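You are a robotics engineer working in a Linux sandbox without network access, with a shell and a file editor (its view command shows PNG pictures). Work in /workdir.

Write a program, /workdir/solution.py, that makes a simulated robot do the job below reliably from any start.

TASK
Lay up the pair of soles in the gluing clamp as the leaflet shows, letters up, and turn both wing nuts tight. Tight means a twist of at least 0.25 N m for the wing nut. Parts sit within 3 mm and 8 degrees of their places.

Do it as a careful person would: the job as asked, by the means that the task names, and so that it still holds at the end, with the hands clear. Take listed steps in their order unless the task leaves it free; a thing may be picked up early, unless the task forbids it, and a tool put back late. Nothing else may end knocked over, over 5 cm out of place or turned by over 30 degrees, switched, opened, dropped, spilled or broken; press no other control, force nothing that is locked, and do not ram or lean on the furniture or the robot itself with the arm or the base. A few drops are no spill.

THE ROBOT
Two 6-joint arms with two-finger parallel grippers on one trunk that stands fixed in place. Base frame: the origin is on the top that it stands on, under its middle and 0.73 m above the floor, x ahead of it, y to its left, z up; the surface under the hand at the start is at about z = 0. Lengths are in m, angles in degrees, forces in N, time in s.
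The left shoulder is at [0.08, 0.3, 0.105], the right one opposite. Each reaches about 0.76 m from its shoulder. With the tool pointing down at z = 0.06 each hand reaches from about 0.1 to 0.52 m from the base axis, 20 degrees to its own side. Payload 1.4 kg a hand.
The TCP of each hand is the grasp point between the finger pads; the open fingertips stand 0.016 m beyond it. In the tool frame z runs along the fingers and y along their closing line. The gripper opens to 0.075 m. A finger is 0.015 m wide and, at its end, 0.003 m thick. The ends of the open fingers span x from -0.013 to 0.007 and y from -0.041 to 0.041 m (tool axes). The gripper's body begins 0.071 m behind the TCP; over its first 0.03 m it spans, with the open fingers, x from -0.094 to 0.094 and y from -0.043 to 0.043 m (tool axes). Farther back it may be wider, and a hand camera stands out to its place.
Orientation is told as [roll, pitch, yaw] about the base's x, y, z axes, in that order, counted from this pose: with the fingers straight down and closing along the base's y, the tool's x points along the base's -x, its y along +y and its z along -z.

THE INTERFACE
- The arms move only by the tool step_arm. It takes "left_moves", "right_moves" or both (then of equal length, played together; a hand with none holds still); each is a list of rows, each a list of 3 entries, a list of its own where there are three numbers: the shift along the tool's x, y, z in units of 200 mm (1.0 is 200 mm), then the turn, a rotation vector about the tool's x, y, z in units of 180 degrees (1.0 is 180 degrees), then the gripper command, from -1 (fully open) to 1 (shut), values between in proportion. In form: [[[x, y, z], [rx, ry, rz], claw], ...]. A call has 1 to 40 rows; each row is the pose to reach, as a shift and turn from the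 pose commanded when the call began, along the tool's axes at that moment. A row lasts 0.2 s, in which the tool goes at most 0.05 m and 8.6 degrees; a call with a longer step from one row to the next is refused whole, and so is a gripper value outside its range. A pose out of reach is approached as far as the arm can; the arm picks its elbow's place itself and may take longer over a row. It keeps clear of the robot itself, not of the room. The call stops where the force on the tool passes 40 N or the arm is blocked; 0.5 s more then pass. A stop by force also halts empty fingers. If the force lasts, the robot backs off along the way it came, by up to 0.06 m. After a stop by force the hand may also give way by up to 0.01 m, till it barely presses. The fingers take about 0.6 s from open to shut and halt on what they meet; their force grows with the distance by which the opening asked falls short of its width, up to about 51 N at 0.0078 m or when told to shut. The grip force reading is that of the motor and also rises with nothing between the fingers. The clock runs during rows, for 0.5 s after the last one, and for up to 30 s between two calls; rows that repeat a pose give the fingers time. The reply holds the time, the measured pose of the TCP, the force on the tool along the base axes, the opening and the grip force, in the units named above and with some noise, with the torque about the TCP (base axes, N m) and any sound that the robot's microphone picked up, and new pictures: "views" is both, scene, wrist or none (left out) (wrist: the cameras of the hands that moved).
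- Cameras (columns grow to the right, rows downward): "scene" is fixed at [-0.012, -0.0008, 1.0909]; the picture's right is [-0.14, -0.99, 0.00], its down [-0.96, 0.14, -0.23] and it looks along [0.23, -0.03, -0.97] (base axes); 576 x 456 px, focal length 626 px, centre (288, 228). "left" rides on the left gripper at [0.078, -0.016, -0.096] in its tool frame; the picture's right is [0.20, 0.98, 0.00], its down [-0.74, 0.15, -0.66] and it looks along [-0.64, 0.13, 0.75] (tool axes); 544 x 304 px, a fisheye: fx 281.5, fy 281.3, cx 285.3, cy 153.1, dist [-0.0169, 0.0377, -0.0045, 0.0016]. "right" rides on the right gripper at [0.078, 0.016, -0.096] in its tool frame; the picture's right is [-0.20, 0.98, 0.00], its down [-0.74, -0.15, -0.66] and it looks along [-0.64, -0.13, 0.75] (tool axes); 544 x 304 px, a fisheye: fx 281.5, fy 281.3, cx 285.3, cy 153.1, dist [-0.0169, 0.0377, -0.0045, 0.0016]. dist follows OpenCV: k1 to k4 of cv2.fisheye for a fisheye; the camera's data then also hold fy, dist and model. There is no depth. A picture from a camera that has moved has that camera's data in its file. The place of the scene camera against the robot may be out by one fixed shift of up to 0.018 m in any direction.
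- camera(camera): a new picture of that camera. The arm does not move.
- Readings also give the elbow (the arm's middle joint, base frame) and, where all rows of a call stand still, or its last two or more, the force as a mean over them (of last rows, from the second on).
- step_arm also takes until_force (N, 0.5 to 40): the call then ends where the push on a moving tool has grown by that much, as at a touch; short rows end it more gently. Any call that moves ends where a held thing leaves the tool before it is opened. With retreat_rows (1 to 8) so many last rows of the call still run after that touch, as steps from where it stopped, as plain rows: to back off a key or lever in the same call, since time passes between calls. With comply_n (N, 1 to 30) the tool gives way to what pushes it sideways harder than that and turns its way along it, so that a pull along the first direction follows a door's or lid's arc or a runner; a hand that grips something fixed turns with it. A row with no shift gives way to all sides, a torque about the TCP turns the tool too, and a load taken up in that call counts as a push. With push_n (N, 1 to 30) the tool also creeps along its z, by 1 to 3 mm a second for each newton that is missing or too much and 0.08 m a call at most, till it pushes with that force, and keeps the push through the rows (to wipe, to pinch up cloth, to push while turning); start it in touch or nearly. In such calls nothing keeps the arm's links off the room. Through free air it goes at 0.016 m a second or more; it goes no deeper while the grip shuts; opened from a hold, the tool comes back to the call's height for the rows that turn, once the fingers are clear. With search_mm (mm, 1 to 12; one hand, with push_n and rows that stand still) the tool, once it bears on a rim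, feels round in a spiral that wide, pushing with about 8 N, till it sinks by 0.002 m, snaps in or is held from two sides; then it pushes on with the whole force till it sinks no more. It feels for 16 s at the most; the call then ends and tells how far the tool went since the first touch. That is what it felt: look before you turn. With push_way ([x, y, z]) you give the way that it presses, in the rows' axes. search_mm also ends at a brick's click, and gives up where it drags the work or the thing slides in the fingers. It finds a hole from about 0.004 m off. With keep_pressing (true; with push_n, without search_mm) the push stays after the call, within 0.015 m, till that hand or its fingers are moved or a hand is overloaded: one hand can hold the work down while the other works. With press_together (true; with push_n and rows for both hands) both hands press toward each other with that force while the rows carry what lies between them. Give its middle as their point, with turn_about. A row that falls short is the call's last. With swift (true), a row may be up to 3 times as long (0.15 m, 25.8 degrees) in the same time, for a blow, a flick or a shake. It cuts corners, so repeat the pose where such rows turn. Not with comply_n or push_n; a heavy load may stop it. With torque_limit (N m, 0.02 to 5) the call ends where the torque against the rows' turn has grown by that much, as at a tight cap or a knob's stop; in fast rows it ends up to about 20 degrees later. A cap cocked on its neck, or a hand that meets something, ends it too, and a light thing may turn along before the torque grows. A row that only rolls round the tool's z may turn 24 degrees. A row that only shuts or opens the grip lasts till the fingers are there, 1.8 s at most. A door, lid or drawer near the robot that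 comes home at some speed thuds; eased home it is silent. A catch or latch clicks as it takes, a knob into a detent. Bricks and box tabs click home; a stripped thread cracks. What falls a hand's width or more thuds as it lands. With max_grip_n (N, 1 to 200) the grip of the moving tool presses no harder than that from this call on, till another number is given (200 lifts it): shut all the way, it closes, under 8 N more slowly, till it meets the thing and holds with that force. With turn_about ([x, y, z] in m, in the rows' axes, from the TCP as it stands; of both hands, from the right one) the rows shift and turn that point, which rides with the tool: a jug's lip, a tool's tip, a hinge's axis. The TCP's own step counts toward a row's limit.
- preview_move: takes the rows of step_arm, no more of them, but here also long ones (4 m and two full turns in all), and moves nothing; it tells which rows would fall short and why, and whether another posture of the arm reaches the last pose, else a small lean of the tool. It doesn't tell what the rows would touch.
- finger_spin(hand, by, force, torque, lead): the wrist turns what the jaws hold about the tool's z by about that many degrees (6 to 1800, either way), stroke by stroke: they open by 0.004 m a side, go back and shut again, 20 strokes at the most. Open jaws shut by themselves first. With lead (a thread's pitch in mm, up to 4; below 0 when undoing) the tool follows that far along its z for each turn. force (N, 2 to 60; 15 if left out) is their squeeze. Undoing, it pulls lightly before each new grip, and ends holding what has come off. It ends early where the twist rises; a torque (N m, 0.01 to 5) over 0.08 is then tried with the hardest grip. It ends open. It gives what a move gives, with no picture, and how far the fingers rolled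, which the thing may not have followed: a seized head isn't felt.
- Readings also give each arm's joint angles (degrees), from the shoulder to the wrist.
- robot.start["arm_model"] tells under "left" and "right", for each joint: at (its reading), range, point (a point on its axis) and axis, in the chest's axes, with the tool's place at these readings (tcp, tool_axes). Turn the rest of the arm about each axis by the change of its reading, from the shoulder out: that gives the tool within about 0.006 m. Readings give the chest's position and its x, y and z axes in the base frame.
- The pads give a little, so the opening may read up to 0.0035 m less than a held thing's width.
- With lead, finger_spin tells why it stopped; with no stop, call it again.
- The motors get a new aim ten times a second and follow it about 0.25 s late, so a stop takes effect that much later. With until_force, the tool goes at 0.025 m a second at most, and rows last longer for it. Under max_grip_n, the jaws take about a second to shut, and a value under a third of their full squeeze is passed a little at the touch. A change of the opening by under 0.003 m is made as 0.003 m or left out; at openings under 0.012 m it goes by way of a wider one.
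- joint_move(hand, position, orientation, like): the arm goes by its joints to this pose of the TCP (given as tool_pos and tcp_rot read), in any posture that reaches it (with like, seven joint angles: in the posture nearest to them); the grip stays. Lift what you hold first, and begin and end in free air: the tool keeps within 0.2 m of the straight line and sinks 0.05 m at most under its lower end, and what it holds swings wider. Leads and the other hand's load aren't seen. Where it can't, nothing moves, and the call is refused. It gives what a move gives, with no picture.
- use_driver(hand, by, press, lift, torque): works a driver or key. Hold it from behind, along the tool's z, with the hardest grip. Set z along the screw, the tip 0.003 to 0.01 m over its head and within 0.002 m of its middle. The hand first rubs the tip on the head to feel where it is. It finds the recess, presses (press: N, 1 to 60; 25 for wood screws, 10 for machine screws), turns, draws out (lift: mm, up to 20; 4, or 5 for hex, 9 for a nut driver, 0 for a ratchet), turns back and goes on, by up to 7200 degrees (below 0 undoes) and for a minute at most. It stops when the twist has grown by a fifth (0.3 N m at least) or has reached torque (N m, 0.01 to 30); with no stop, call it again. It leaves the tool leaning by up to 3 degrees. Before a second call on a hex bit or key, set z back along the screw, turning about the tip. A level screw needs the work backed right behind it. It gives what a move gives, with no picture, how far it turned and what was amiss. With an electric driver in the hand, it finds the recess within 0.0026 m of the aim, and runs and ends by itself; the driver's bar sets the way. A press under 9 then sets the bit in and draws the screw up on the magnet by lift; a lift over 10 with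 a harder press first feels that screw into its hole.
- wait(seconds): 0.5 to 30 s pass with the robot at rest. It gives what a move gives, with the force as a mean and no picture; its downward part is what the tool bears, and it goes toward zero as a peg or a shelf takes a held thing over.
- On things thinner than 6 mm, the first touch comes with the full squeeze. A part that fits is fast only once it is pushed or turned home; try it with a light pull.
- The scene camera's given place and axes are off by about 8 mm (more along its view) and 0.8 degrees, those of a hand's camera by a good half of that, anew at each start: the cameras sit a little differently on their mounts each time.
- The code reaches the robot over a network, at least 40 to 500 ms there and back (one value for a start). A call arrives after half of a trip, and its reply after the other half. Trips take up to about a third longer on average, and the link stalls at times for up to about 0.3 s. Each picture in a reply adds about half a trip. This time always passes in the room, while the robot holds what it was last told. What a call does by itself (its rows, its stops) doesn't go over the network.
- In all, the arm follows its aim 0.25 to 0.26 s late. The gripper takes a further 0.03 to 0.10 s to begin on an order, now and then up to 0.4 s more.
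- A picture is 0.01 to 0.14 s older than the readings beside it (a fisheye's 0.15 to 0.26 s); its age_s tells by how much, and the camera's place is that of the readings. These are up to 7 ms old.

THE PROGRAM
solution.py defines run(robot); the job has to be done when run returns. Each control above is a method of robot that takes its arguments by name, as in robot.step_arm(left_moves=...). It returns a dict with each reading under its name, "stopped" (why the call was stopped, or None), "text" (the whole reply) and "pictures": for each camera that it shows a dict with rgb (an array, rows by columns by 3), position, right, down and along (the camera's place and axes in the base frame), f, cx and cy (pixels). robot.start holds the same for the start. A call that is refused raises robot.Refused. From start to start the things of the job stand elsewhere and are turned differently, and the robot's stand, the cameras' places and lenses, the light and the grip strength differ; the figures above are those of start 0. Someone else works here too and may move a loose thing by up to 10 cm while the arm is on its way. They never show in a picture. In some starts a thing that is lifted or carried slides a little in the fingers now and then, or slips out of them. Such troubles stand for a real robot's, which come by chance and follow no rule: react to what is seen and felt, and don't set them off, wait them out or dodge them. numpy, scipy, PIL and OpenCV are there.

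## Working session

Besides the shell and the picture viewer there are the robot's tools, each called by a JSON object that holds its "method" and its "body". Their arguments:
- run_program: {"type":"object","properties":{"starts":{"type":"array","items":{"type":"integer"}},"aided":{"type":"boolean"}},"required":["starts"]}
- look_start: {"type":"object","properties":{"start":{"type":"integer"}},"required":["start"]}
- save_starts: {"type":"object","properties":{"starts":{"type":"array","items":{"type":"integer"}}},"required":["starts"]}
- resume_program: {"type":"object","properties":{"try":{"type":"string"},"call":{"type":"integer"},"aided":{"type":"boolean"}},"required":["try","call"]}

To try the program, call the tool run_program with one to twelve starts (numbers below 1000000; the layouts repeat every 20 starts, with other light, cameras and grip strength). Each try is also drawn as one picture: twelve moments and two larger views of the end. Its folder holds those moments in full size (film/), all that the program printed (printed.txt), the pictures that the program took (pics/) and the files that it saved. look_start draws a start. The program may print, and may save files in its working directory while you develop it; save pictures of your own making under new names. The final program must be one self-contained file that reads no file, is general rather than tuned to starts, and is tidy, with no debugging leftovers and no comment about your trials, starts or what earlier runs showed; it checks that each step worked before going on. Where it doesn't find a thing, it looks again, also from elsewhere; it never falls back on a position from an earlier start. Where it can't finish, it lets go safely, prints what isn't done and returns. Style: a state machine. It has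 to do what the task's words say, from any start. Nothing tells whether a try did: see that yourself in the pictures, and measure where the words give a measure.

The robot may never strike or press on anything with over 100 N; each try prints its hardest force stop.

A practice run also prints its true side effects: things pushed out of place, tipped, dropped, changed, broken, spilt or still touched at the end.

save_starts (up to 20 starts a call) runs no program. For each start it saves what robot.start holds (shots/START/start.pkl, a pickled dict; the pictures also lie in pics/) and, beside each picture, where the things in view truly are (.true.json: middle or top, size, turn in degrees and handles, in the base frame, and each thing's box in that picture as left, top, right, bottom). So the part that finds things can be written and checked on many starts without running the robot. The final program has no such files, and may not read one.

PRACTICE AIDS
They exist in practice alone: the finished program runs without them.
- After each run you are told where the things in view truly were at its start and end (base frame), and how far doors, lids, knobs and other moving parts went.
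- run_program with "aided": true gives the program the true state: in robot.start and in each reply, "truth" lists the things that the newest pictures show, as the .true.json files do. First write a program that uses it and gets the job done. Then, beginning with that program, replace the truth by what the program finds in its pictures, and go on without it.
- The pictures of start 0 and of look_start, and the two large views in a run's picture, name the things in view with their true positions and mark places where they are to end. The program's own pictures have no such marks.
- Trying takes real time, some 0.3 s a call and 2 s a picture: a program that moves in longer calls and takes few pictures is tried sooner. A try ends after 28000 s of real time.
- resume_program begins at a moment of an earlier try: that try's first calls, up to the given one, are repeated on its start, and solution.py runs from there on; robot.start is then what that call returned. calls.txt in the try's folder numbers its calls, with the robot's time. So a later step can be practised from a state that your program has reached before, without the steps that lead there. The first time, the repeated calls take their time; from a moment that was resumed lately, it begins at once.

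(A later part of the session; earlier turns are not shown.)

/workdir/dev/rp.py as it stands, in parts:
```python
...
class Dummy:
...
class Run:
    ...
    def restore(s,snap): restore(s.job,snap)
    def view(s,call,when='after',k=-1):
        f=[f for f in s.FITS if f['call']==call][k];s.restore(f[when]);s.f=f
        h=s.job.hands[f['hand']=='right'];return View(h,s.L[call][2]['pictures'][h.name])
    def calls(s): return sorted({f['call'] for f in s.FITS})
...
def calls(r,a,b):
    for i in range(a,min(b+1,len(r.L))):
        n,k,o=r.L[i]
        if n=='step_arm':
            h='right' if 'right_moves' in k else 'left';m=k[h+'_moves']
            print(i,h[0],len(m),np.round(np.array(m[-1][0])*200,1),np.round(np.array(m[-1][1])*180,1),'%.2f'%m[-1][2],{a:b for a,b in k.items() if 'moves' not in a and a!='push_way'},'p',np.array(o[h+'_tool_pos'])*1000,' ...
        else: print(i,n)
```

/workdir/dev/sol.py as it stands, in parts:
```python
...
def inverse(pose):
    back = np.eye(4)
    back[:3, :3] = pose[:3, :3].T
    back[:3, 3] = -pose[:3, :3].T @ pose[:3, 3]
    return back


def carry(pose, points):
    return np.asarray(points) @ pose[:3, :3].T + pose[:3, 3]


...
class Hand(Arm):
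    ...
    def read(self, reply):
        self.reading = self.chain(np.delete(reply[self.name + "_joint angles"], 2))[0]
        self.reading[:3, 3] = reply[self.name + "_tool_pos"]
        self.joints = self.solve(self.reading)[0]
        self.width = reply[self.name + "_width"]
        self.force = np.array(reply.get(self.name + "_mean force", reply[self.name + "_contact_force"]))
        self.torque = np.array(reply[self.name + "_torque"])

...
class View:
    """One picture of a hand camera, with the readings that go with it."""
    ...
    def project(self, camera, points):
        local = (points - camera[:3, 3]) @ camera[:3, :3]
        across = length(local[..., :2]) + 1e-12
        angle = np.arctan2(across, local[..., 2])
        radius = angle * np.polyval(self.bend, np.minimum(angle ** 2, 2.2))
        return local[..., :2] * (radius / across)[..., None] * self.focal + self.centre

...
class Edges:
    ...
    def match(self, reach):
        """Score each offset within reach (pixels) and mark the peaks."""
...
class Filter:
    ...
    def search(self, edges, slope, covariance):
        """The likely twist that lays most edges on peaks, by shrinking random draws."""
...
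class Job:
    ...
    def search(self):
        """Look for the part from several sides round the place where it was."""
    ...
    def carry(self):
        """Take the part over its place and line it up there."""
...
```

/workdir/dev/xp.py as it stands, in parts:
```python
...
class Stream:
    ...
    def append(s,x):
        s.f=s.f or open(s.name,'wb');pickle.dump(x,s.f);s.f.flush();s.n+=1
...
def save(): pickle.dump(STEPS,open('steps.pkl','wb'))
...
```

```bash
cd /workdir; df -h . | tail -1; for d in runs/*/; do if [ -f $d/log.pkl ] && [ -f $d/trace.txt ]; then n=$(grep -c "slipped" $d/trace.txt); if [ $n -gt 0 ]; then echo $d $(grep "slipped" $d/trace.txt | sed 's/## The //; s/ slipped.*//' | tr '\n' ' '); fi; fi; done
```

```text
/dev/vda        252G   13G   69G  16% /
runs/022_start4/ [451] washer [730] washer
runs/023_start45/ [72] right outsole
runs/028_start104/ [45] left outsole
runs/028_start112/ [70] right outsole
runs/028_start114/ [45] left outsole
runs/028_start117/ [74] right outsole [247] right footbed [291] left pad
runs/030_start200/ [46] left outsole [91] right outsole [221] left footbed [340] right footbed [384] left pad [427] right pad [474] bar [523] bar [574] washer [623] washer [713] nut
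runs/030_start201/ [72] right outsole
runs/030_start202/ [74] right outsole [119] left midsole [187] right midsole [258] right footbed [306] left pad [352] right pad [388] right pad
runs/030_start203/ [74] right outsole [119] left midsole [227] left footbed [271] right footbed [315] left pad [362] right pad [401] right pad [447] bar [522] bar [589] washer [639] washer [687] nut
runs/030_start205/ [172] left footbed
runs/030_start206/ [46] left outsole [218] right footbed [267] left pad [357] bar [475] washer [545] nut
runs/030_start207/ [74] right outsole [119] left midsole [183] right midsole
runs/030_start208/ [46] left outsole [92] right outsole [137] left midsole
runs/030_start209/ [45] left outsole [241] left footbed [288] right footbed [332] left pad [393] right pad [476] bar [527] washer
runs/030_start210/ [45] left outsole [250] right pad
runs/030_start211/ [72] right outsole [224] right footbed [297] right pad [700] bar [786] washer
runs/030_start212/ [45] left outsole [114] right outsole [205] right midsole [274] left footbed [321] right footbed [336] right footbed [385] left pad [452] bar [585] bar [659] washer [708] nut
runs/034_start322/ [226] left pad
runs/034_start325/ [266] right pad [469] nut
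runs/034_start329/ [264] right pad
runs/039_start500/ [322] washer [381] washer
runs/039_start501/ [389] nut [527] nut
runs/039_start502/ [323] bar [425] washer [551] nut [670] nut
runs/039_start503/ [307] bar [378] washer [470] nut [626] nut
runs/039_start506/ [301] bar [362] bar [419] washer [651] nut
runs/039_start507/ [337] bar [419] washer
runs/039_start508/ [275] bar [328] bar [572] nut
runs/039_start509/ [518] nut
runs/039_start513/ [389] nut [509] nut
runs/039_start514/ [256] bar [339] washer [398] washer
runs/039_start516/ [302] bar [353] washer
runs/039_start517/ [277] bar [401] washer
```

```bash
cd /workdir; cat src/e_plan.py
```

```text
# ---------------------------------------------------------------- planning

def furniture(board):
    """The leaflet's easel behind the board, the camera's pole and the feet of the arms."""
    easel = np.array([(0, 0), (0.2, 0), (0.2, 0.275)]) + (BOARD_SIZE[0] / 2 + 5 * MM, 0)
    solids = [(Prism([easel], -0.24, 0.24, "paper", step=1), board.pose @ turn(0, 90))]
    for middle, radius, high in (((0, 0), 0.055, 0.08), ((0, 0), 0.025, 1.0),
                                 ((0.06, 0.3), 0.05, 0.15), ((0.06, -0.3), 0.05, 0.15)):
        solids.append((Prism([circle(radius, middle)], 0, high, "paper"), np.eye(4)))
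    return solids


class Relief:
    """How high things stand at each place of the table."""

    CELL, CORNER, CELLS = 2 * MM, np.array([-0.1, -0.8]), np.array([450, 800])

    def __init__(self, solids):
        heights, far = np.zeros(self.CELLS, np.float32), 50.0
        for prism, pose in solids:
            corners = carry(pose, list(itertools.product(*prism.box.T)))
            low, high = self.cells(corners.min(0)), self.cells(corners.max(0)) + 1
            cells = np.mgrid[low[0]:high[0], low[1]:high[1]].reshape(2, -1).T
            eye = np.r_[corners.mean(0)[:2], far]
            rays = np.c_[cells * self.CELL + self.CORNER, np.zeros(len(cells))] - eye
            near, reach, _ = prism.hit(carry(inverse(pose), eye), rays @ pose[:3, :3])
            met = tuple(cells[near].T)
            heights[met] = np.maximum(heights[met], far * (1 - reach))
        self.maps = {0: heights}

    def cells(self, points):
        return np.clip(((points[..., :2] - self.CORNER) / self.CELL + 0.5).astype(int), 0, self.CELLS - 1)

    def under(self, points, margin=0.0):
        """The greatest height within a margin round each point."""
        radius = int(round(margin / self.CELL))
        if radius not in self.maps:
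            disc = cv2.getStructuringElement(cv2.MORPH_ELLIPSE, (2 * radius + 1,) * 2)
            self.maps[radius] = cv2.dilate(self.maps[0], disc)
        cells = self.cells(points)
        return self.maps[radius][cells[..., 0], cells[..., 1]]

    def gap(self, poses, points, margin):
        """For each pose, how far the points that it carries stay above everything."""
        points = carry_all(poses, points)
        return (points[..., 2] - self.under(points, margin)).min(1)


def gripper_points(opening, step):
    """Points on the fingers, the gripper's body, its camera and the wrist, in the tool frame."""
    finger = np.vstack([np.linspace(a, b, int(length(b - a) / step) + 2) for piece in FINGER_PIECES
                        for a, b in itertools.combinations(FINGER[piece], 2)])
    first = np.unique(np.round(finger / step * 1.5), axis=0, return_index=True)[1]
    finger = np.vstack([FINGER, finger[first]]) + [0, opening / 2, 0]
    body = np.mgrid[-0.094:0.094:13j, -0.043:0.043:7j, -0.071:-0.071:1j].reshape(3, -1).T
    upper = np.vstack([np.mgrid[-0.094:0.108:4j, -0.045:0.045:2j, -0.09:-0.13:2j].reshape(3, -1).T,
                       np.mgrid[-0.09:0:2j, -0.045:0.045:2j, -0.18:-0.23:2j].reshape(3, -1).T])
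    return np.vstack([finger, finger * [1, -1, 1], body, upper])


class Grasp:
    """The tool's pose in a part's frame, the width that it meets and how awkward it is.

    A final grasp will do for the clamp; a tipping one takes a part on its edge, to set it right.
    """

    def __init__(self, pose, width, cost, final=True, tipping=False):
        self.pose, self.width, self.cost, self.final, self.tipping = pose, width, cost, final, tipping
        self.opening = width + 10 * MM


def pinch(x, y, height, yaw, pitch):
    """The tool from above, with the lowest corner of its fingertips at a height."""
    return tool_at((x, y, height + 6 * MM * abs(np.sin(pitch * RAD))), yaw, pitch) @ shift(z=-TIP)


def side_grasps(part):
    """Grasps from above, by two opposite sides."""
    flips, pitches = (0, 180), (0, -10, 10, -20, 20, -30, 30)
    if part.kind == "washer":
        return [Grasp(pinch(0, 0, 2 * MM, yaw, pitch), 22 * MM, abs(pitch) / 8)
                for yaw in range(0, 360, 30) for pitch in pitches]
    if part.kind == "bar":
        return [Grasp(pinch(x, 0, 2 * MM, yaw, pitch), 20 * MM, abs(pitch) / 8 + abs(x) * 100, final=x == 0)
                for x in (0, -35 * MM, 35 * MM) for yaw in flips for pitch in pitches]
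    if part.kind == "nut":
        return [Grasp(pinch(0, 0, 2.5 * MM, yaw, pitch), 2 * HUB_RADIUS, abs(pitch) / 8, final=pitch == 0)
                for yaw in flips for pitch in pitches]
    # Each place has its x, y, slant and width; the heel and the ball serve where the waist is hemmed in.
    height, waist = 2 * MM, [(-30, 2.6, 4.8, 51), (-24, 3.1, 4.8, 51), (-18, 3.6, 4, 51)]
    if part.kind == "pad":
        height, waist = 3 * MM, [(-30, 1.5, 2, 55), (-24, 1.5, 2, 55), (-15, 1.3, 1, 55)]
    return [Grasp(pinch(x * MM, y * MM * part.side, height, yaw + slant * part.side, pitch), width * MM,
                  pitch ** 2 / 40 + abs(x + 24) / 12 + yaw / 180 + 10 * spare, final=not spare)
            for spare, places in enumerate((waist, [(-50, 2.3, 3, 50), (33, 0.7, -11, 63)]))
            for x, y, slant, width in places for yaw in flips for pitch in pitches]


def face_grasps(part):
    """Grasps by the upper and the lower face, over either edge."""
    found, thickness = [], THICKNESS[part.kind]
    for x, angle in itertools.product((0, -22 * MM, 22 * MM) if part.long else (0,), (-90, 90)):
        frame = shift(x, 0, thickness / 2) @ turn(0, angle)
        points = carry(inverse(frame), part.points)
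        height = max(points[np.abs(points[:, 0]) < 6 * MM, 2].max() - 12 * MM, 0)
        found += [Grasp(frame @ pinch(0, 0, height, yaw, pitch) @ shift(x=MM), thickness + MM,
                        abs(pitch) / 8 + abs(x) * 100, final=False, tipping=True)
                  for yaw in (0, 180) for pitch in (0, -15, 15)]
    return found


class Leg:
    """One carry: which hand takes the part how, where it lets go, and how the part then rests."""

    def __init__(self, hand, grasp, target, rest=None):
        self.hand, self.grasp, self.target = hand, grasp, target
        self.final = rest is None
        self.rest = target if self.final else rest


class Planner:
    """Finds the fewest and easiest carries that bring a part to one of its goal poses."""

    LEG, LIFT, DRAW = 12.0, 20 * MM, 30 * MM
    # What it costs if the gripper comes within these margins of a thing, where it has to and where it may choose.
    TIGHT = [(0, np.inf), (2 * MM, 8), (4 * MM, 1.5), (8 * MM, 1)]
    LOOSE = [(6 * MM, np.inf), (10 * MM, 3)]

    def __init__(self, options, estimate, board, part):
        self.options, self.filter, self.board, self.part = list(options), estimate, board, part
        self.relief = Relief(estimate.solids([part]))

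    def costs(self, poses, margins, allowed=True, moves=(shift(z=LIFT),)):
        """For each option and pose of the part: the cost of holding it there and through the moves."""
        table, shapes = np.full((len(self.options), len(poses)), np.inf), {}
        for row, (hand, grasp), wanted in zip(table, self.options, np.broadcast_to(allowed, table.shape)):
            if grasp.opening not in shapes:
                shapes[grasp.opening] = gripper_points(grasp.opening, 4 * MM + 1.5 * margins[0][0])
            tools = poses[wanted] @ grasp.pose
            room = np.min([hand.room(tools)] + [hand.room(move @ tools) for move in moves], axis=0)
            able = np.flatnonzero(room > 1)
            cost = grasp.cost / 2 + np.interp(room[able], (1, 3.5, 9), (18, 2.2, 0))
            points = carry_all(tools[able], shapes[grasp.opening])
            for margin, price in margins:
                cost += np.where((points[..., 2] - self.relief.under(points, margin)).min(1) < 0.5 * MM, price, 0)
            row[np.flatnonzero(wanted)[able]] = cost
        return table

    def spots(self):
        """Poses of the part on free, firm places of the board, and their costs; soles are best laid on battens."""
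        grid = [BOARD_SIZE[axis] * np.linspace(-0.44, 0.44, count) for axis, count in enumerate((13, 31))]
        racks = [BATTEN_X.mean() + np.array([-15, 0, 15]) * MM, BATTEN_Y]
        places = [*itertools.product(*grid), *itertools.product(*racks)]
        turns = np.array([turn(2, yaw) for yaw in range(0, 360, 30)])
        poses = (np.array([self.board.pose @ shift(*place) for place in places])[:, None] @ turns).reshape(-1, 4, 4)
        ground, things = Relief(self.board.solids()), Relief(self.filter.solids([self.part, self.board]))
        runners = [[(end * x * MM, y * MM, 0) for x in range(30, 70, 4)] for end in (1, -1) for y in (12, -12)]
        props = np.min([ground.under(carry_all(poses, runner)).max(1) for runner in runners], axis=0)
        bridged = (props > BOARD_Z + 3 * MM) & self.part.long
        points = carry_all(poses, self.part.points)
        poses[:, 2, 3] = ground.under(points, 8 * MM).max(1)
        around = points + 0.1 * (points - poses[:, None, :3, 3])
        firm = bridged | (ground.under(around).min(1) > np.maximum(poses[:, 2, 3] - MM, BOARD_Z / 2))
        free = firm & (things.under(points, 6 * MM).max(1) == 0)
        near = things.under(points[free], 14 * MM).max(1) > 0
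        return poses[free], 5.0 * near + 7.0 * (self.part.kind in GLUED) * ~bridged[free]

    def plan(self, pose, goals, entry, holder=None):
        """The legs from a pose to a goal, or None; `entry` lists the moves needed at the goal.

        With a holder, a pair of hand and grasp, the part is already in that hand.
        """
        if holder is None:
            first = self.costs(pose[None], self.TIGHT)[:, 0]
        else:
            first = np.r_[0, np.full(len(self.options), np.inf)]
            self.options.insert(0, holder)
        last = self.costs(goals, self.TIGHT, [[grasp.final] for _, grasp in self.options], entry)
        ways = [(first, [])]
        if (first + last.min(1)).min() > self.LEG:
            ways += self.relays(first, pose[:3, 3], goals[0, :3, 3])
        reached, trail = min(ways, key=lambda way: (way[0] + last.min(1)).min())
        total = reached + last.min(1)
        row = total.argmin()
        legs = [Leg(*self.options[row], goals[last[row].argmin()])]
        for rests, releases, carriers in trail[::-1]:
            rest, row = rests[row], carriers[row]
            legs.insert(0, Leg(*self.options[row], rest @ releases[row], rest))
        return legs if np.isfinite(total.min()) else None

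    def relays(self, first, start, end):
        """With one, two and three rests on the way: each option's cost to hold the part, and the trail there."""
        rests, drawbacks = self.spots()
        if not len(rests):
            return []
        tipping = np.array([grasp.tipping for _, grasp in self.options])
        take = self.costs(rests, self.LOOSE, ~tipping[:, None])
        put, releases = take.copy(), np.tile(np.eye(4), (len(take), 1, 1))
        for row in np.flatnonzero(tipping & np.isfinite(first)):
            way, only = np.sign(self.options[row][1].pose[1, 2]), np.arange(len(take))[:, None] == row
            releases[row] = tipped(self.part, way)
            put[row] = np.max([self.costs(rests @ shift(y=-way * drawn) @ releases[row], self.LOOSE, only)[row]
                               for drawn in (0, self.DRAW)], axis=0)
        put += self.LEG + drawbacks + 6 * (length(rests[:, :3, 3] - start) + length(rests[:, :3, 3] - end))
        ways = [(first, [])]
        for _ in range(3):
            reached, trail = ways[-1]
            arrive = reached[:, None] + put
            onward = arrive.min(0) + take
            spots = onward.argmin(1)
            ways.append((onward.min(1), trail + [(rests[spots], releases, arrive.argmin(0)[spots])]))
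        return ways[1:]

    def drag(self, pose):
        """A leg on which the shut fingers move a hemmed-in or propped part to where it can be taken, or None."""
        core, own = 0.9 * self.part.points + 0.1 * self.part.points.mean(0), Relief(self.part.solids())
        # A loose nut or washer may be shoved aside.
        small = [body for body in self.filter.bodies if body.parent is self.board and not body.long]
        firm = Relief(self.filter.solids([self.part] + small))
        ways = np.array([shift(*step) for far in (20, 30, 45) for step in circle(far * MM, count=12)])
        level = ways @ flat(*pose[:2, 3], BOARD_Z, heading(pose))
        comes_down = (firm.gap(level, self.part.points, 0) > -2 * MM) & (tilt(pose) < 60)
        ends = np.where(comes_down[:, None, None], level, ways @ pose)
        costs = self.costs(ends, self.LOOSE).min(0) + 100 * length(ways[:, :3, 3])
        found = []
        for cost, way in zip(costs[np.isfinite(costs)], ways[np.isfinite(costs)]):
            stages = np.array([shift(*share * way[:3, 3]) for share in np.linspace(0, 1, 5)])
            blocked, shoves = (each.gap(stages[1:] @ pose, core, 0).min() < -3 * MM for each in (firm, self.relief))
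            # A little chance keeps a futile try from being repeated.
            found += [(cost + 4 * shoves + price + self.filter.random.uniform(0, 3), stages, *touch)
                      for price, *touch in touches(carry(pose, self.part.points), way[:3, 3]) if not blocked]
        for _, stages, point, pushing in sorted(found, key=lambda entry: entry[0]):
            for tool, hand in itertools.product(self.strokes(point, pushing, stages, own), self.filter.hands):
                if hand.room(stages @ tool).min() > 4:
                    return Leg(hand, Grasp(inverse(pose) @ tool, 0, 0, final=False), *[stages[-1] @ pose] * 2)
        return None

    def strokes(self, point, pushing, stages, own):
        """Poses of the shut fingers, behind the part or on its top, from which they can go through the stages."""
        shut = gripper_points(0, 4 * MM)
        tools = np.array([pinch(*point, yaw, pitch) for pitch in (0, -15, 15) for yaw in range(0, 360, 30)])
        clear = np.min([self.relief.gap(stage @ tools, shut, 4 * MM) for stage in stages], axis=0)
        touch = own.gap(tools, shut, 2 * MM * pushing)
        sink = np.minimum(clear, touch)
        tools[:, 2, 3] -= sink
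        return tools[sink > 5 * MM if pushing else clear > touch + 2 * MM]


def touches(points, way):
    """Where fingertips may move a part along a way: cost, place at the part's height, and whether they push it."""
    middle, along = points.mean(0), unit(way)
    found, levers = [(5, middle, False)], np.cross(points - middle, along)[:, 2]
    for lever in np.array([0, 25, -25, 50, -50, 70, -70]) * MM:
        near = points[np.abs(levers - lever) < 6 * MM]
        if len(near):
            rear = np.r_[near[(near @ along).argmin(), :2], near[:, 2].max()]
            found += [(60 * abs(lever), rear - gap * along, True) for gap in (7 * MM, 12 * MM)]
    return found


def tipped(part, way):
    """A part that leans on its edge toward +y or -y, a little above the ground."""
    edge = shift(y=way * (way * part.points[part.points[:, 2] < 0.5 * MM, 1]).max())
    return above(edge @ turn(0, -way * (30 if part.kind == "nut" else 45)) @ inverse(edge), 5 * MM)


def backed(tool, distance):
    """The tool drawn back along the faces of its fingers, as steeply as they stand."""
    closing = tool[:3, 1]
    return shift(*distance * unit(np.array([0, 0, 1]) - closing[2] * closing)) @ tool


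def within_reach(hand, pose, points, relief, margin, floor):
    """The pose, leant outward as far as the reach needs and raised to keep its gap above things."""
    bearing = unit(hand.posture(pose)[:2])
    leans = np.array([nudged(pose, np.r_[0, 0, 0, lean * bearing[1], -lean * bearing[0], 0])
                      for lean in np.arange(0, 50, 2.0)])
    lowest = carry_all(leans, points)[..., 2].min(1)
    leans[:, 2, 3] += np.maximum(np.maximum(8 * MM - relief.gap(leans, points, margin), floor - lowest), 0)
    able = np.flatnonzero(hand.room(leans) > 1.5)
    return leans[able[0]] if len(able) else None


def route(hand, start, end, points, relief, floor=0.0):
    """Poses that lead up from the start, across above everything and down to the end, or None.

    The way across may draw the arm in or stretch it out, where that lets it stay lower.
    """
    def across(tuck):
        ends = [hand.posture(start), hand.posture(end)]
        inner = [np.r_[posture[:2] - tuck * unit(posture[:2]), posture[2:]] for posture in ends]
        stops = [ends[0], *inner, ends[1]] if tuck else ends
        return np.array([hand.posed(posture) for first, last in zip(stops, stops[1:]) for posture in np.linspace(
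            first, last, int(max(length((last - first)[:2]) / 0.02, np.abs(last - first)[3:].max() / 7)) + 2)])

    ways = [(tuck, across(tuck)) for tuck in (0, 0.04, 0.09, -0.08)]
    for margin in (24 * MM, 12 * MM, 6 * MM):
        found = []
        for tuck, way in ways:
            rise = np.maximum(12 * MM - relief.gap(way, points, margin), floor - carry_all(way, points)[..., 2].min(1))
            height = (way[:, 2, 3] + np.maximum(rise, 0)).max()
            up, down = ([above(pose, z - pose[2, 3]) for z in np.arange(pose[2, 3] + 0.015, height, 0.015)]
                        for pose in (start, end))
            level = [above(pose, height - pose[2, 3]) for pose in way]
            poses = [pose if hand.room(pose) > 1.5 else within_reach(hand, pose, points, relief, margin, 0)
                     for pose in up + level + down[::-1]]
            if all(pose is not None for pose in poses):
                found.append((height + 0.7 * abs(tuck), poses + [end]))
        if found:
            return min(found, key=lambda entry: entry[0])[1]
    return None
```

```bash
cd /workdir; export OMP_NUM_THREADS=1 OPENBLAS_NUM_THREADS=1; for d in runs/039_* runs/034_start325 runs/030_start20[0369] runs/030_start21[12]; do awk -v d=$(basename $d) '/## The (washer|nut) slipped/{print d, $0; n=1; next} n&&/search ->|plan ->|grip width|leg |No way|fit (washer|nut)/{print "      " substr($0,1,120); if(/grip width/||++n>6) n=0}' $d/trace.txt; done | grep -v "leg " | head -150
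```

```text
039_start500 [322] ## The washer slipped out of the fingers
      [333] search -> plan
      [335]  fit washer q0.91 n58 d0.3mm 1.3deg (294.1 -10.0 12.3 | yaw 109.4 tilt 22.6)
      [337]  fit washer q0.93 n58 d0.5mm 1.3deg (294.5 -10.4 12.3 | yaw 110.4 tilt 22.3)
      [342]  fit washer q0.80 n44 d1.0mm 2.6deg (294.5 -9.1 31.1 | yaw 111.3 tilt 20.9)
      [342] grip width 19.7 inhand (0.8 1.0 19.4 | yaw -149.8 tilt 7.4)
039_start500 [381] ## The washer slipped out of the fingers
      [388] search -> plan
      [390]  fit washer q1.00 n20 d0.5mm 0.0deg (271.9 8.3 18.1 | yaw -48.5 tilt 0.0)
      [392]  fit washer q0.00 n0 d0.0mm 0.0deg (271.9 8.1 18.1 | yaw -48.5 tilt 0.0)
      [392]  fit washer q0.00 n0 d0.0mm 0.0deg (271.9 8.1 18.1 | yaw -48.5 tilt 0.0)
      [392] grip width 31.9 inhand False
039_start501 [389] ## The nut slipped out of the fingers
      [396] search -> plan
      [398]  fit nut q0.80 n66 d1.3mm 0.8deg (410.4 -165.9 16.2 | yaw 166.7 tilt 88.0)
      [400]  fit nut q0.71 n48 d0.7mm 2.1deg (410.8 -166.1 16.7 | yaw 166.5 tilt 90.1)
      [400]  fit nut q0.80 n45 d1.7mm 4.1deg (410.4 -166.1 17.8 | yaw 166.4 tilt 91.8)
      [404] grip width 10.2 inhand (4.6 16.6 5.5 | yaw 165.0 tilt 90.1)
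039_start501 [527] ## The nut slipped out of the fingers
      [534] search -> plan
      [537]  fit nut q0.85 n54 d0.7mm 0.5deg (410.9 -0.7 9.4 | yaw -178.5 tilt 0.0)
      [539]  fit nut q0.84 n58 d0.4mm 0.1deg (411.2 -1.2 9.4 | yaw -178.6 tilt 0.1)
      [544]  fit nut q0.78 n46 d1.7mm 0.4deg (408.8 -2.3 27.5 | yaw -178.7 tilt 0.2)
      [544] grip width 15.7 inhand (0.9 -0.2 20.5 | yaw -179.9 tilt 9.6)
039_start502 [425] ## The washer slipped out of the fingers
      [436] search -> plan
      [438]  fit washer q0.94 n54 d0.9mm 0.8deg (406.7 -94.3 12.3 | yaw 61.9 tilt 22.7)
      [440]  fit washer q0.93 n59 d0.8mm 1.3deg (407.1 -94.6 11.9 | yaw 62.1 tilt 21.6)
      [445] grip width 31.9 inhand False
039_start502 [551] ## The nut slipped out of the fingers
      [558] search -> plan
      [560]  fit nut q0.89 n63 d0.4mm 0.3deg (434.4 -234.1 9.4 | yaw 91.7 tilt 0.0)
      [562]  fit nut q0.79 n62 d0.1mm 0.1deg (434.4 -234.0 9.5 | yaw 91.7 tilt 0.0)
      [567]  fit nut q0.70 n54 d0.4mm 1.1deg (434.8 -234.5 28.1 | yaw 92.0 tilt 1.0)
      [567]  fit nut q0.73 n52 d1.0mm 2.5deg (434.8 -234.5 28.8 | yaw 92.2 tilt 2.4)
039_start502 [670] ## The nut slipped out of the fingers
      [677] search -> plan
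      [680]  fit nut q0.98 n45 d0.6mm 0.7deg (312.2 36.4 21.0 | yaw 30.8 tilt 107.6)
      [682]  fit nut q0.88 n40 d0.8mm 1.3deg (312.8 36.4 20.4 | yaw 30.1 tilt 106.8)
      [686] grip width 10.6 inhand (-0.7 15.3 5.6 | yaw -0.2 tilt 89.7)
039_start503 [378] ## The washer slipped out of the fingers
      [389] search -> plan
      [391]  fit washer q0.83 n60 d0.4mm 1.1deg (284.4 -123.7 67.2 | yaw 44.0 tilt 1.8)
      [393]  fit washer q0.87 n60 d0.2mm 0.3deg (284.5 -123.9 67.1 | yaw 44.2 tilt 1.9)
      [398]  fit washer q0.45 n42 d1.1mm 0.2deg (285.2 -122.8 85.6 | yaw 44.3 tilt 1.9)
      [398]  fit washer q0.45 n42 d1.2mm 0.3deg (285.3 -122.7 85.6 | yaw 44.3 tilt 2.1)
039_start503 [470] ## The nut slipped out of the fingers
      [481] search -> plan
      [481] ## No way found to carry the nut
      [481] plan -> drag
      [483]  fit nut q0.75 n59 d1.4mm 0.9deg (385.1 -134.5 20.5 | yaw 156.8 tilt 116.9)
      [496] search -> plan
039_start503 [626] ## The nut slipped out of the fingers
      [637] search -> plan
      [640]  fit nut q0.95 n55 d0.9mm 1.0deg (335.8 117.1 21.0 | yaw 56.3 tilt 116.6)
      [642]  fit nut q0.84 n49 d0.9mm 1.3deg (336.4 117.5 20.9 | yaw 55.1 tilt 116.3)
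      [646] grip width 10.3 inhand (-5.0 17.0 5.5 | yaw 14.7 tilt 89.9)
039_start506 [419] ## The washer slipped out of the fingers
      [430] search -> plan
      [433]  fit washer q0.84 n56 d1.9mm 1.9deg (340.2 68.7 8.6 | yaw 116.2 tilt 3.6)
      [435]  fit washer q0.80 n61 d0.3mm 3.0deg (340.1 68.9 8.7 | yaw 118.7 tilt 2.1)
      [440]  fit washer q0.30 n47 d0.0mm 0.0deg (340.8 69.8 27.9 | yaw 118.7 tilt 2.1)
      [440]  fit washer q0.38 n47 d0.0mm 0.0deg (340.8 69.8 27.9 | yaw 118.7 tilt 2.1)
039_start506 [651] ## The nut slipped out of the fingers
      [658] search -> plan
      [658] ## No way found to carry the nut
      [658] plan -> drag
      [660]  fit nut q0.97 n65 d3.2mm 4.9deg (297.9 -206.1 20.5 | yaw -66.7 tilt 112.8)
      [673] search -> plan
039_start507 [419] ## The washer slipped out of the fingers
      [430] search -> survey
      [466]  fit washer q0.88 n59 d1.0mm 0.5deg (412.4 -35.8 9.0 | yaw -95.3 tilt 0.1)
      [468]  fit washer q0.94 n64 d0.5mm 0.2deg (412.6 -36.2 8.9 | yaw -95.4 tilt 0.1)
      [473]  fit washer q0.80 n44 d0.6mm 1.6deg (413.4 -36.7 26.4 | yaw -95.5 tilt 1.7)
      [473] grip width 20.9 inhand (0.2 0.1 17.3 | yaw 30.1 tilt 1.6)
039_start508 [572] ## The nut slipped out of the fingers
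      [579] search -> plan
      [581]  fit nut q0.94 n69 d2.2mm 4.1deg (457.4 -272.3 15.2 | yaw 96.4 tilt 86.0)
      [583]  fit nut q0.76 n51 d1.0mm 0.7deg (456.0 -271.8 14.3 | yaw 96.3 tilt 86.1)
      [587] grip width 10.6 inhand (0.7 16.1 5.4 | yaw 179.9 tilt 90.3)
039_start509 [518] ## The nut slipped out of the fingers
      [529] search -> plan
      [529] ## No way found to carry the nut
      [529] plan -> survey
      [565]  fit nut q0.49 n37 d8.4mm 8.4deg (165.4 -480.8 7.3 | yaw 85.5 tilt 84.2)
      [565]  fit nut q0.39 n38 d0.0mm 0.0deg (163.7 -473.9 11.3 | yaw 89.4 tilt 80.6)
039_start513 [389] ## The nut slipped out of the fingers
      [396] search -> plan
      [399]  fit nut q0.95 n66 d1.1mm 0.2deg (403.9 61.9 9.5 | yaw -25.7 tilt 0.1)
      [401]  fit nut q0.70 n61 d0.2mm 0.1deg (403.9 62.0 9.6 | yaw -25.8 tilt 0.1)
      [401]  fit nut q0.78 n65 d0.4mm 2.8deg (403.7 62.1 9.7 | yaw -25.3 tilt 2.7)
      [406]  fit nut q0.54 n56 d0.3mm 0.6deg (404.2 62.4 30.4 | yaw -25.3 tilt 0.6)
039_start513 [509] ## The nut slipped out of the fingers
      [516] search -> plan
      [518]  fit nut q0.77 n57 d0.2mm 0.2deg (400.4 -170.3 9.7 | yaw 92.8 tilt 0.0)
      [520]  fit nut q0.61 n57 d0.6mm 0.4deg (400.8 -170.7 9.7 | yaw 93.1 tilt 0.1)
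      [520]  fit nut q0.63 n57 d0.9mm 1.5deg (400.5 -171.0 10.2 | yaw 93.2 tilt 1.5)
      [525]  fit nut q0.45 n42 d0.2mm 0.5deg (401.3 -170.4 27.3 | yaw 92.7 tilt 0.2)
039_start514 [339] ## The washer slipped out of the fingers
      [350] search -> plan
      [352]  fit washer q0.92 n51 d1.0mm 0.2deg (360.7 29.8 60.1 | yaw -129.9 tilt 1.3)
      [354]  fit washer q1.00 n48 d0.6mm 0.5deg (361.4 29.6 60.0 | yaw -129.5 tilt 1.5)
      [359]  fit washer q0.84 n43 d0.4mm 1.2deg (361.9 30.0 79.6 | yaw -129.5 tilt 0.6)
      [359] grip width 21.0 inhand (1.3 -1.8 19.1 | yaw 120.2 tilt 11.2)
039_start514 [398] ## The washer slipped out of the fingers
      [409] search -> plan
      [412]  fit washer q0.16 n25 d0.0mm 0.0deg (225.9 -86.6 52.1 | yaw -30.1 tilt 50.7)
      [412]  fit washer q0.12 n24 d0.0mm 0.0deg (225.9 -86.6 52.1 | yaw -30.1 tilt 50.7)
      [421] search -> plan
039_start516 [353] ## The washer slipped out of the fingers
      [360] search -> plan
      [362]  fit washer q0.83 n58 d2.6mm 0.3deg (494.9 -122.8 9.0 | yaw -58.4 tilt 0.0)
      [364]  fit washer q0.92 n64 d0.7mm 0.2deg (494.8 -122.4 8.7 | yaw -58.7 tilt 0.1)
      [369]  fit washer q0.67 n46 d0.2mm 1.5deg (496.8 -122.4 26.8 | yaw -58.7 tilt 1.5)
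      [369]  fit washer q0.68 n47 d0.6mm 2.1deg (496.8 -122.6 26.5 | yaw -58.7 tilt 2.2)
039_start517 [401] ## The washer slipped out of the fingers
      [412] search -> plan
      [414]  fit washer q0.93 n28 d0.7mm 1.8deg (277.5 -4.5 76.9 | yaw -6.4 tilt 90.8)
      [416]  fit washer q0.96 n25 d0.6mm 3.4deg (278.1 -4.7 76.6 | yaw -6.7 tilt 89.4)
      [420] grip width 7.7 inhand (-0.5 16.6 4.0 | yaw 0.0 tilt 89.9)
034_start325 [469] ## The nut slipped out of the fingers
      [476] search -> plan
      [478]  fit nut q0.82 n62 d1.3mm 0.0deg (427.0 -2.7 9.2 | yaw 109.6 tilt 0.0)
      [480]  fit nut q0.88 n59 d0.3mm 0.3deg (426.8 -2.4 9.3 | yaw 109.3 tilt 0.1)
      [485]  fit nut q0.74 n57 d1.7mm 1.1deg (426.4 -1.1 27.2 | yaw 110.0 tilt 0.9)
      [485] grip width 15.8 inhand (-1.4 0.4 19.3 | yaw 179.3 tilt 0.8)
030_start200 [574] ## The washer slipped out of the fingers
      [585] search -> plan
      [587]  fit washer q0.88 n60 d0.7mm 0.7deg (252.7 -27.9 60.6 | yaw 41.3 tilt 0.3)
      [589]  fit washer q0.79 n61 d0.1mm 1.2deg (252.8 -27.9 60.6 | yaw 42.5 tilt 0.2)
      [594]  fit washer q0.50 n40 d0.2mm 0.0deg (253.4 -28.6 79.7 | yaw 42.5 tilt 0.2)
      [594]  fit washer q0.50 n40 d0.3mm 0.3deg (253.3 -28.6 79.6 | yaw 42.5 tilt 0.4)
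030_start200 [623] ## The washer slipped out of the fingers
      [634] search -> plan
      [637]  fit washer q0.88 n25 d2.6mm 3.6deg (359.5 -105.1 19.6 | yaw 160.0 tilt 93.5)
      [639]  fit washer q0.93 n30 d0.9mm 3.2deg (359.8 -104.8 18.8 | yaw 161.2 tilt 90.8)
      [643] grip width 7.6 inhand (1.6 16.1 4.1 | yaw -180.0 tilt 89.7)
030_start200 [713] ## The nut slipped out of the fingers
      [724] search -> plan
      [726]  fit nut q0.96 n45 d3.1mm 6.5deg (315.1 -78.0 17.3 | yaw 73.9 tilt 114.3)
      [728]  fit nut q0.92 n38 d0.9mm 2.4deg (315.0 -77.3 17.8 | yaw 72.5 tilt 112.6)
      [732] grip width 10.6 inhand (-1.5 15.9 5.5 | yaw 0.1 tilt 89.8)
030_start203 [589] ## The washer slipped out of the fingers
      [600] search -> plan
      [602]  fit washer q0.87 n53 d0.8mm 1.1deg seat(-18.8 3.8 -0.7 | yaw 149.5 tilt 1.5)
      [604]  fit washer q0.80 n56 d0.1mm 0.5deg seat(-18.7 3.7 -0.8 | yaw 149.9 tilt 1.8)
      [609]  fit washer q0.69 n36 d0.6mm 1.8deg seat(-17.1 2.8 17.9 | yaw 150.0 tilt 3.5)
      [609]  fit washer q0.66 n35 d0.8mm 3.6deg seat(-16.9 2.7 18.0 | yaw 150.0 tilt 5.3)
030_start203 [639] ## The washer slipped out of the fingers
      [646] search -> plan
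```

```bash
cd /workdir/dev; export OMP_NUM_THREADS=1 OPENBLAS_NUM_THREADS=1; cat > mkcases.py <<'E'
from rp import *
import re,os
os.makedirs('/workdir/tmp/cases',exist_ok=True)
for d in sorted(glob.glob('/workdir/runs/039_*')+glob.glob('/workdir/runs/034_start325')+glob.glob('/workdir/runs/030_start2*')):
    T=open(d+'/trace.txt').read().split('\n');ev=[]
    for i,l in enumerate(T):
        m=re.match(r'\[(\d+)\] ## The (washer|nut) slipped',l)
        if m:
            end=next((int(x[1:x.index(']')]) for x in T[i:] if ' search -> ' in x),None)
            if end: ev.append((int(m[1]),m[2],end))
    if not ev: continue
    name=os.path.basename(d);r=Run(name)
    for c,kind,end in ev:
        calls_=[x for x in r.calls() if c<x<=end];views=[]
        for x in calls_:
            f=[f for f in r.FITS if f['call']==x][0];h=f['hand'];views.append((h,r.L[x][2]['pictures'][h],f['after']))
        nxt=[f for f in r.FITS if f['call']>end and r.job.filter.bodies[f['bodies'][0]].kind==kind]
        lost=[i for i,(p,l) in enumerate(views[-1][2]['bodies']) if l is None and r.job.filter.bodies[i].kind==kind]
        prev=[f for f in r.FITS if f['call']<c and f['bodies'][0] in lost][-1]
        truth=None
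        if nxt and nxt[0]['q']>.7 and nxt[0]['bodies'][0] in lost:
            r.restore(nxt[0]['after']);truth=inverse(r.job.bed.pose)@r.job.filter.bodies[nxt[0]['bodies'][0]].pose
        m=[re.search(r'at bed \[(.*)\]',l) for l in T if l.startswith('[%d] DROP'%c)]
        drop=np.array(m[0][1].split(),float)*1e-3 if m else None
        pickle.dump(dict(start=r.L[0][2],views=views,index=lost[0],truth=truth,drop=drop,gains=[h.gain for h in r.job.hands]),open('/workdir/tmp/cases/%s_%d_%s.pkl'%(name[9:],c,kind),'wb'))
        print(name,c,kind,len(views),lost,'drop',drop,'truth',truth is not None and fmt(truth),flush=True)
    del r
E
python3 mkcases.py
```

```text
030_start200 574 washer 4 [13] drop [0.067 0.027 0.085] truth (66.1 30.7 50.4 | yaw 35.0 tilt 0.5)
030_start200 623 washer 4 [12] drop [0.053 0.013 0.086] truth (163.9 -57.9 9.7 | yaw 153.7 tilt 93.4)
030_start200 713 nut 4 [14] drop [ 0.085 -0.034  0.087] truth (123.2 -25.9 7.3 | yaw 67.7 tilt 114.1)
030_start203 589 washer 4 [12] drop [ 0.044 -0.015  0.094] truth (38.2 -18.8 57.3 | yaw -120.5 tilt 1.5)
030_start203 639 washer 2 [13] drop [0.138 0.033 0.047] truth (141.8 33.8 -0.4 | yaw -113.3 tilt 0.2)
030_start203 687 nut 4 [15] drop [ 0.122 -0.068  0.025] truth (99.0 211.3 7.2 | yaw 70.0 tilt 89.0)
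030_start206 475 washer 4 [12] drop [-0.007 -0.103  0.092] truth (-7.4 -103.6 4.4 | yaw -144.0 tilt 31.4)
030_start206 545 nut 2 [14] drop [0.075 0.03  0.091] truth False
030_start209 527 washer 4 [12] drop [ 0.046 -0.025  0.099] truth False
030_start211 786 washer 4 [12] drop [-0.014  0.032  0.09 ] truth (5.4 43.4 50.1 | yaw -67.1 tilt 1.0)
030_start212 659 washer 4 [13] drop [-0.017 -0.028  0.094] truth (-19.3 -33.5 50.3 | yaw -80.2 tilt 1.0)
030_start212 708 nut 4 [14] drop [ 0.037 -0.03   0.093] truth False
034_start325 469 nut 2 [14] drop None truth (138.1 121.0 -0.4 | yaw 110.7 tilt 0.3)
039_start500 322 washer 4 [12] drop [0.09  0.042 0.087] truth (109.7 44.0 2.1 | yaw 103.1 tilt 22.5)
039_start500 381 washer 2 [13] drop [0.092 0.06  0.085] truth (89.6 64.4 7.9 | yaw -54.7 tilt 0.1)
039_start501 389 nut 2 [14] drop [ 0.123 -0.038  0.074] truth (113.0 -43.7 6.1 | yaw 167.3 tilt 87.9)
039_start501 527 nut 2 [15] drop [0.111 0.126 0.022] truth (110.2 122.5 -0.4 | yaw -177.6 tilt 0.2)
039_start502 425 washer 4 [12] drop [0.086 0.027 0.087] truth (110.3 20.5 2.6 | yaw 61.3 tilt 22.5)
039_start502 551 nut 2 [15] drop [ 0.137 -0.12   0.063] truth (137.4 -120.4 -0.0 | yaw 91.0 tilt 0.3)
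039_start502 670 nut 2 [14] drop [0.017 0.163 0.026] truth (16.0 152.7 11.1 | yaw 30.6 tilt 107.4)
039_start503 378 washer 4 [12] drop [ 0.047 -0.055  0.092] truth (41.5 -57.3 57.0 | yaw 44.5 tilt 1.9)
039_start503 470 nut 4 [15] drop [ 0.139 -0.071  0.025] truth (142.5 -67.2 10.8 | yaw 157.3 tilt 116.8)
039_start503 626 nut 4 [14] drop [0.081 0.185 0.027] truth (89.8 185.4 11.4 | yaw 57.2 tilt 116.4)
039_start506 419 washer 4 [13] drop [0.112 0.122 0.089] truth (109.0 129.5 -1.4 | yaw 115.3 tilt 3.7)
039_start506 651 nut 2 [15] drop [ 0.08  -0.127  0.06 ] truth (61.1 -145.0 10.2 | yaw -67.8 tilt 113.1)
039_start507 419 washer 4 [13] drop [ 0.036 -0.012  0.088] truth (129.3 78.5 -0.7 | yaw -95.3 tilt 0.2)
039_start508 572 nut 2 [15] drop [ 0.161 -0.162  0.026] truth (167.5 -153.8 5.4 | yaw 96.5 tilt 85.8)
039_start509 518 nut 4 [14] drop [-0.039 -0.019  0.1  ] truth False
039_start513 389 nut 2 [15] drop [0.117 0.127 0.02 ] truth (110.3 129.8 -0.3 | yaw -25.3 tilt 0.2)
039_start513 509 nut 2 [14] drop [ 0.106 -0.101  0.088] truth (107.9 -101.4 -0.3 | yaw 93.4 tilt 0.2)
039_start514 339 washer 4 [12] drop [0.068 0.043 0.09 ] truth (66.8 46.9 49.8 | yaw -130.5 tilt 1.4)
039_start514 398 washer 4 [13] drop [0.075 0.07  0.09 ] truth False
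039_start516 353 washer 2 [12] drop [ 0.056 -0.015  0.086] truth (197.0 -5.5 -0.9 | yaw -58.2 tilt 0.2)
039_start517 401 washer 4 [13] drop [0.034 0.003 0.095] truth (47.7 60.4 66.7 | yaw -6.6 tilt 90.9)
```

```bash
cd /workdir/dev; export OMP_NUM_THREADS=1 OPENBLAS_NUM_THREADS=1; cat > cases.py <<'E'
from rp import *
import time,os
from PIL import Image
def load(name):
    c=pickle.load(open(glob.glob('/workdir/tmp/cases/%s*'%name)[0],'rb'));j=Job(Dummy(c['start']));views=[]
    for h,pic,snap in c['views']:
        restore(j,snap);v=View(j.hands[h=='right'],pic);v.fix(j.board);views.append(v)
    j.part=j.parts[c['index']];j.searches=1
    return j,views,c
NAMES=sorted(os.path.basename(f)[:-4] for f in glob.glob('/workdir/tmp/cases/*'))
def crops(j,views,p,half=45,k=3):
    out=[]
    for v in views:
        u=v.project(v.camera,p[None])[0];im=np.pad(np.clip(v.image*1.6,0,255).astype(np.uint8),((200,200),(200,200),(0,0)));x,y=np.clip(np.int32(u),-100,600)+200;y=min(y,600)
        out.append(cv2.resize(im[y-half:y+half,x-half:x+half],None,fx=k,fy=k,interpolation=cv2.INTER_CUBIC))
    return np.hstack(out)
E
cat > tmp_t.py <<'E'
from cases import *
rows=[]
for n,p in (('507_419',(0,0,.016)),('509_518',None),('514_398',(.075,.085,.016)),('500_381',(.0896,.0644,.016))):
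    j,views,c=load(n);print(n,fmt(j.bed.pose))
    P=np.array([.267,-.168,.02]) if p is None else carry(j.bed.pose,p)
    rows.append(crops(j,(views*2)[:4],P))
Image.fromarray(np.vstack(rows)).save('/workdir/tmp/a.png')
E
python3 tmp_t.py
```

```text
507_419 (284.1 -114.9 10.3 | yaw 0.1 tilt 0.2)Traceback (most recent call last):
  File "/workdir/dev/tmp_t.py", line 4, in <module>
    j,views,c=load(n);print(n,fmt(j.bed.pose))
              ~~~~^^^
  File "/workdir/dev/cases.py", line 8, in load
    j.part=j.parts[c['index']];j.searches=1
           ~~~~~~~^^^^^^^^^^^^
IndexError: list index out of range
```

View /workdir/tmp/a.png

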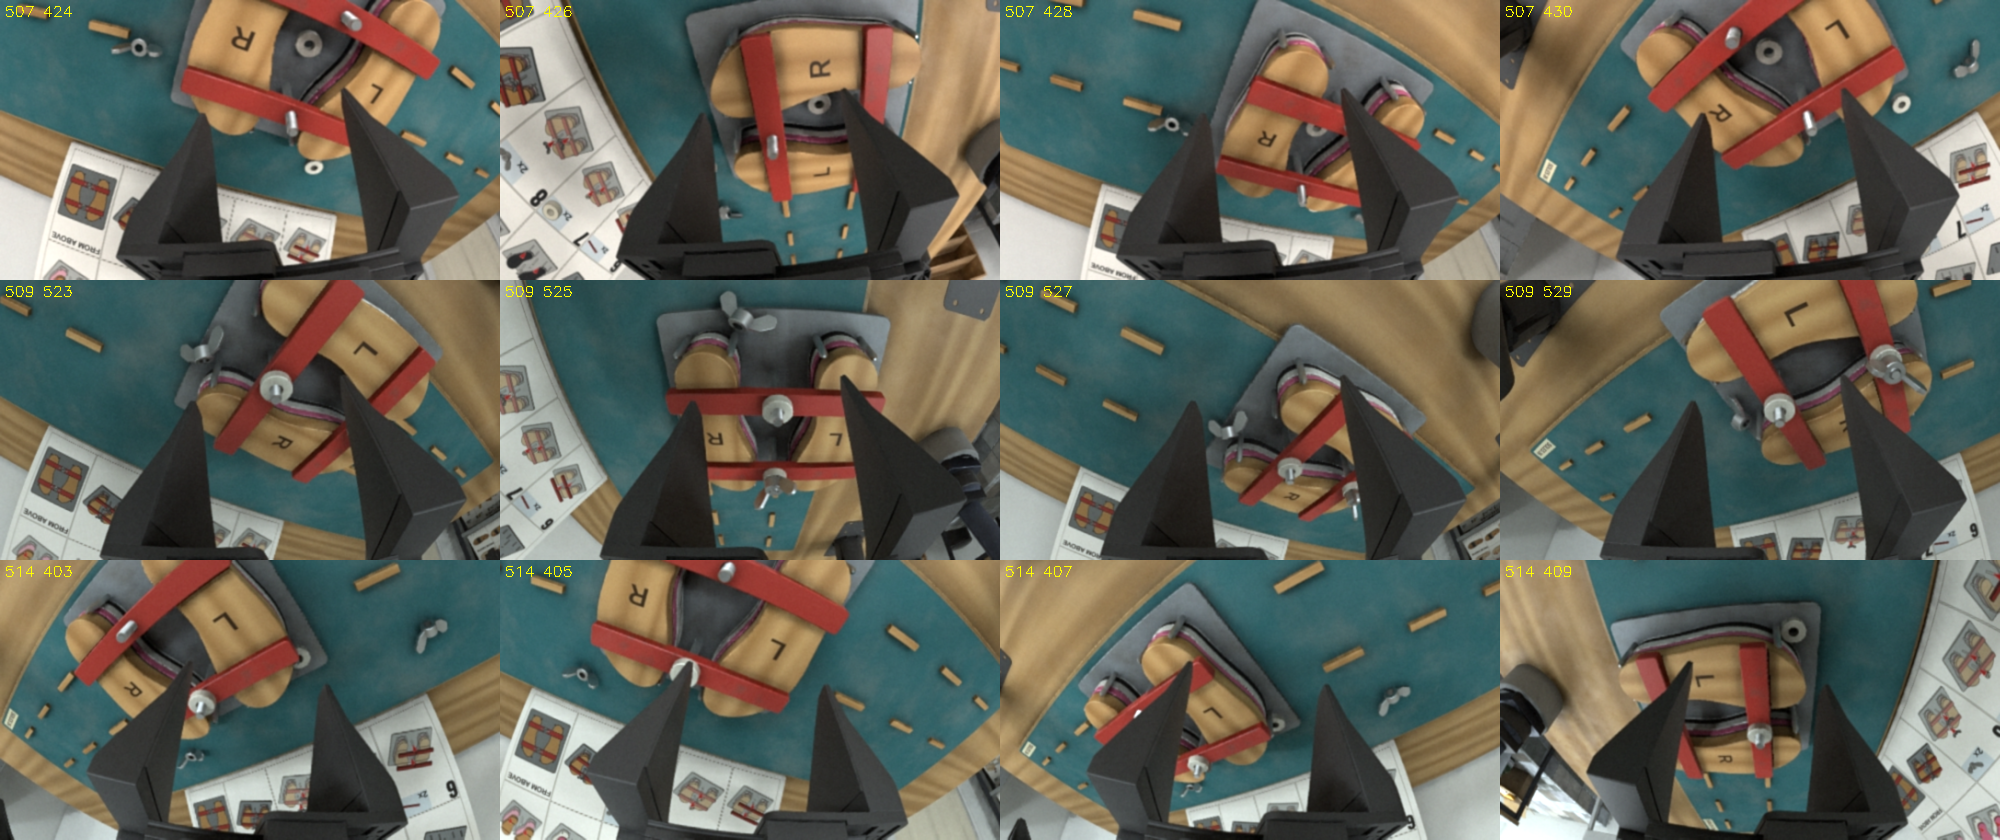

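```bash
cd /workdir/dev; export OMP_NUM_THREADS=1 OPENBLAS_NUM_THREADS=1; sed -i "s/j.part=j.parts\[c\['index'\]\]/j.part=j.filter.bodies[c['index']]/" cases.py; python3 tmp_t.py
```

```text
507_419 (284.1 -114.9 10.3 | yaw 0.1 tilt 0.2)
509_518 (240.6 -83.0 10.4 | yaw 91.4 tilt 0.2)
514_398 (294.3 -17.4 10.4 | yaw 0.5 tilt 0.1)
500_381 (189.9 -65.3 10.4 | yaw 6.2 tilt 0.1)
```

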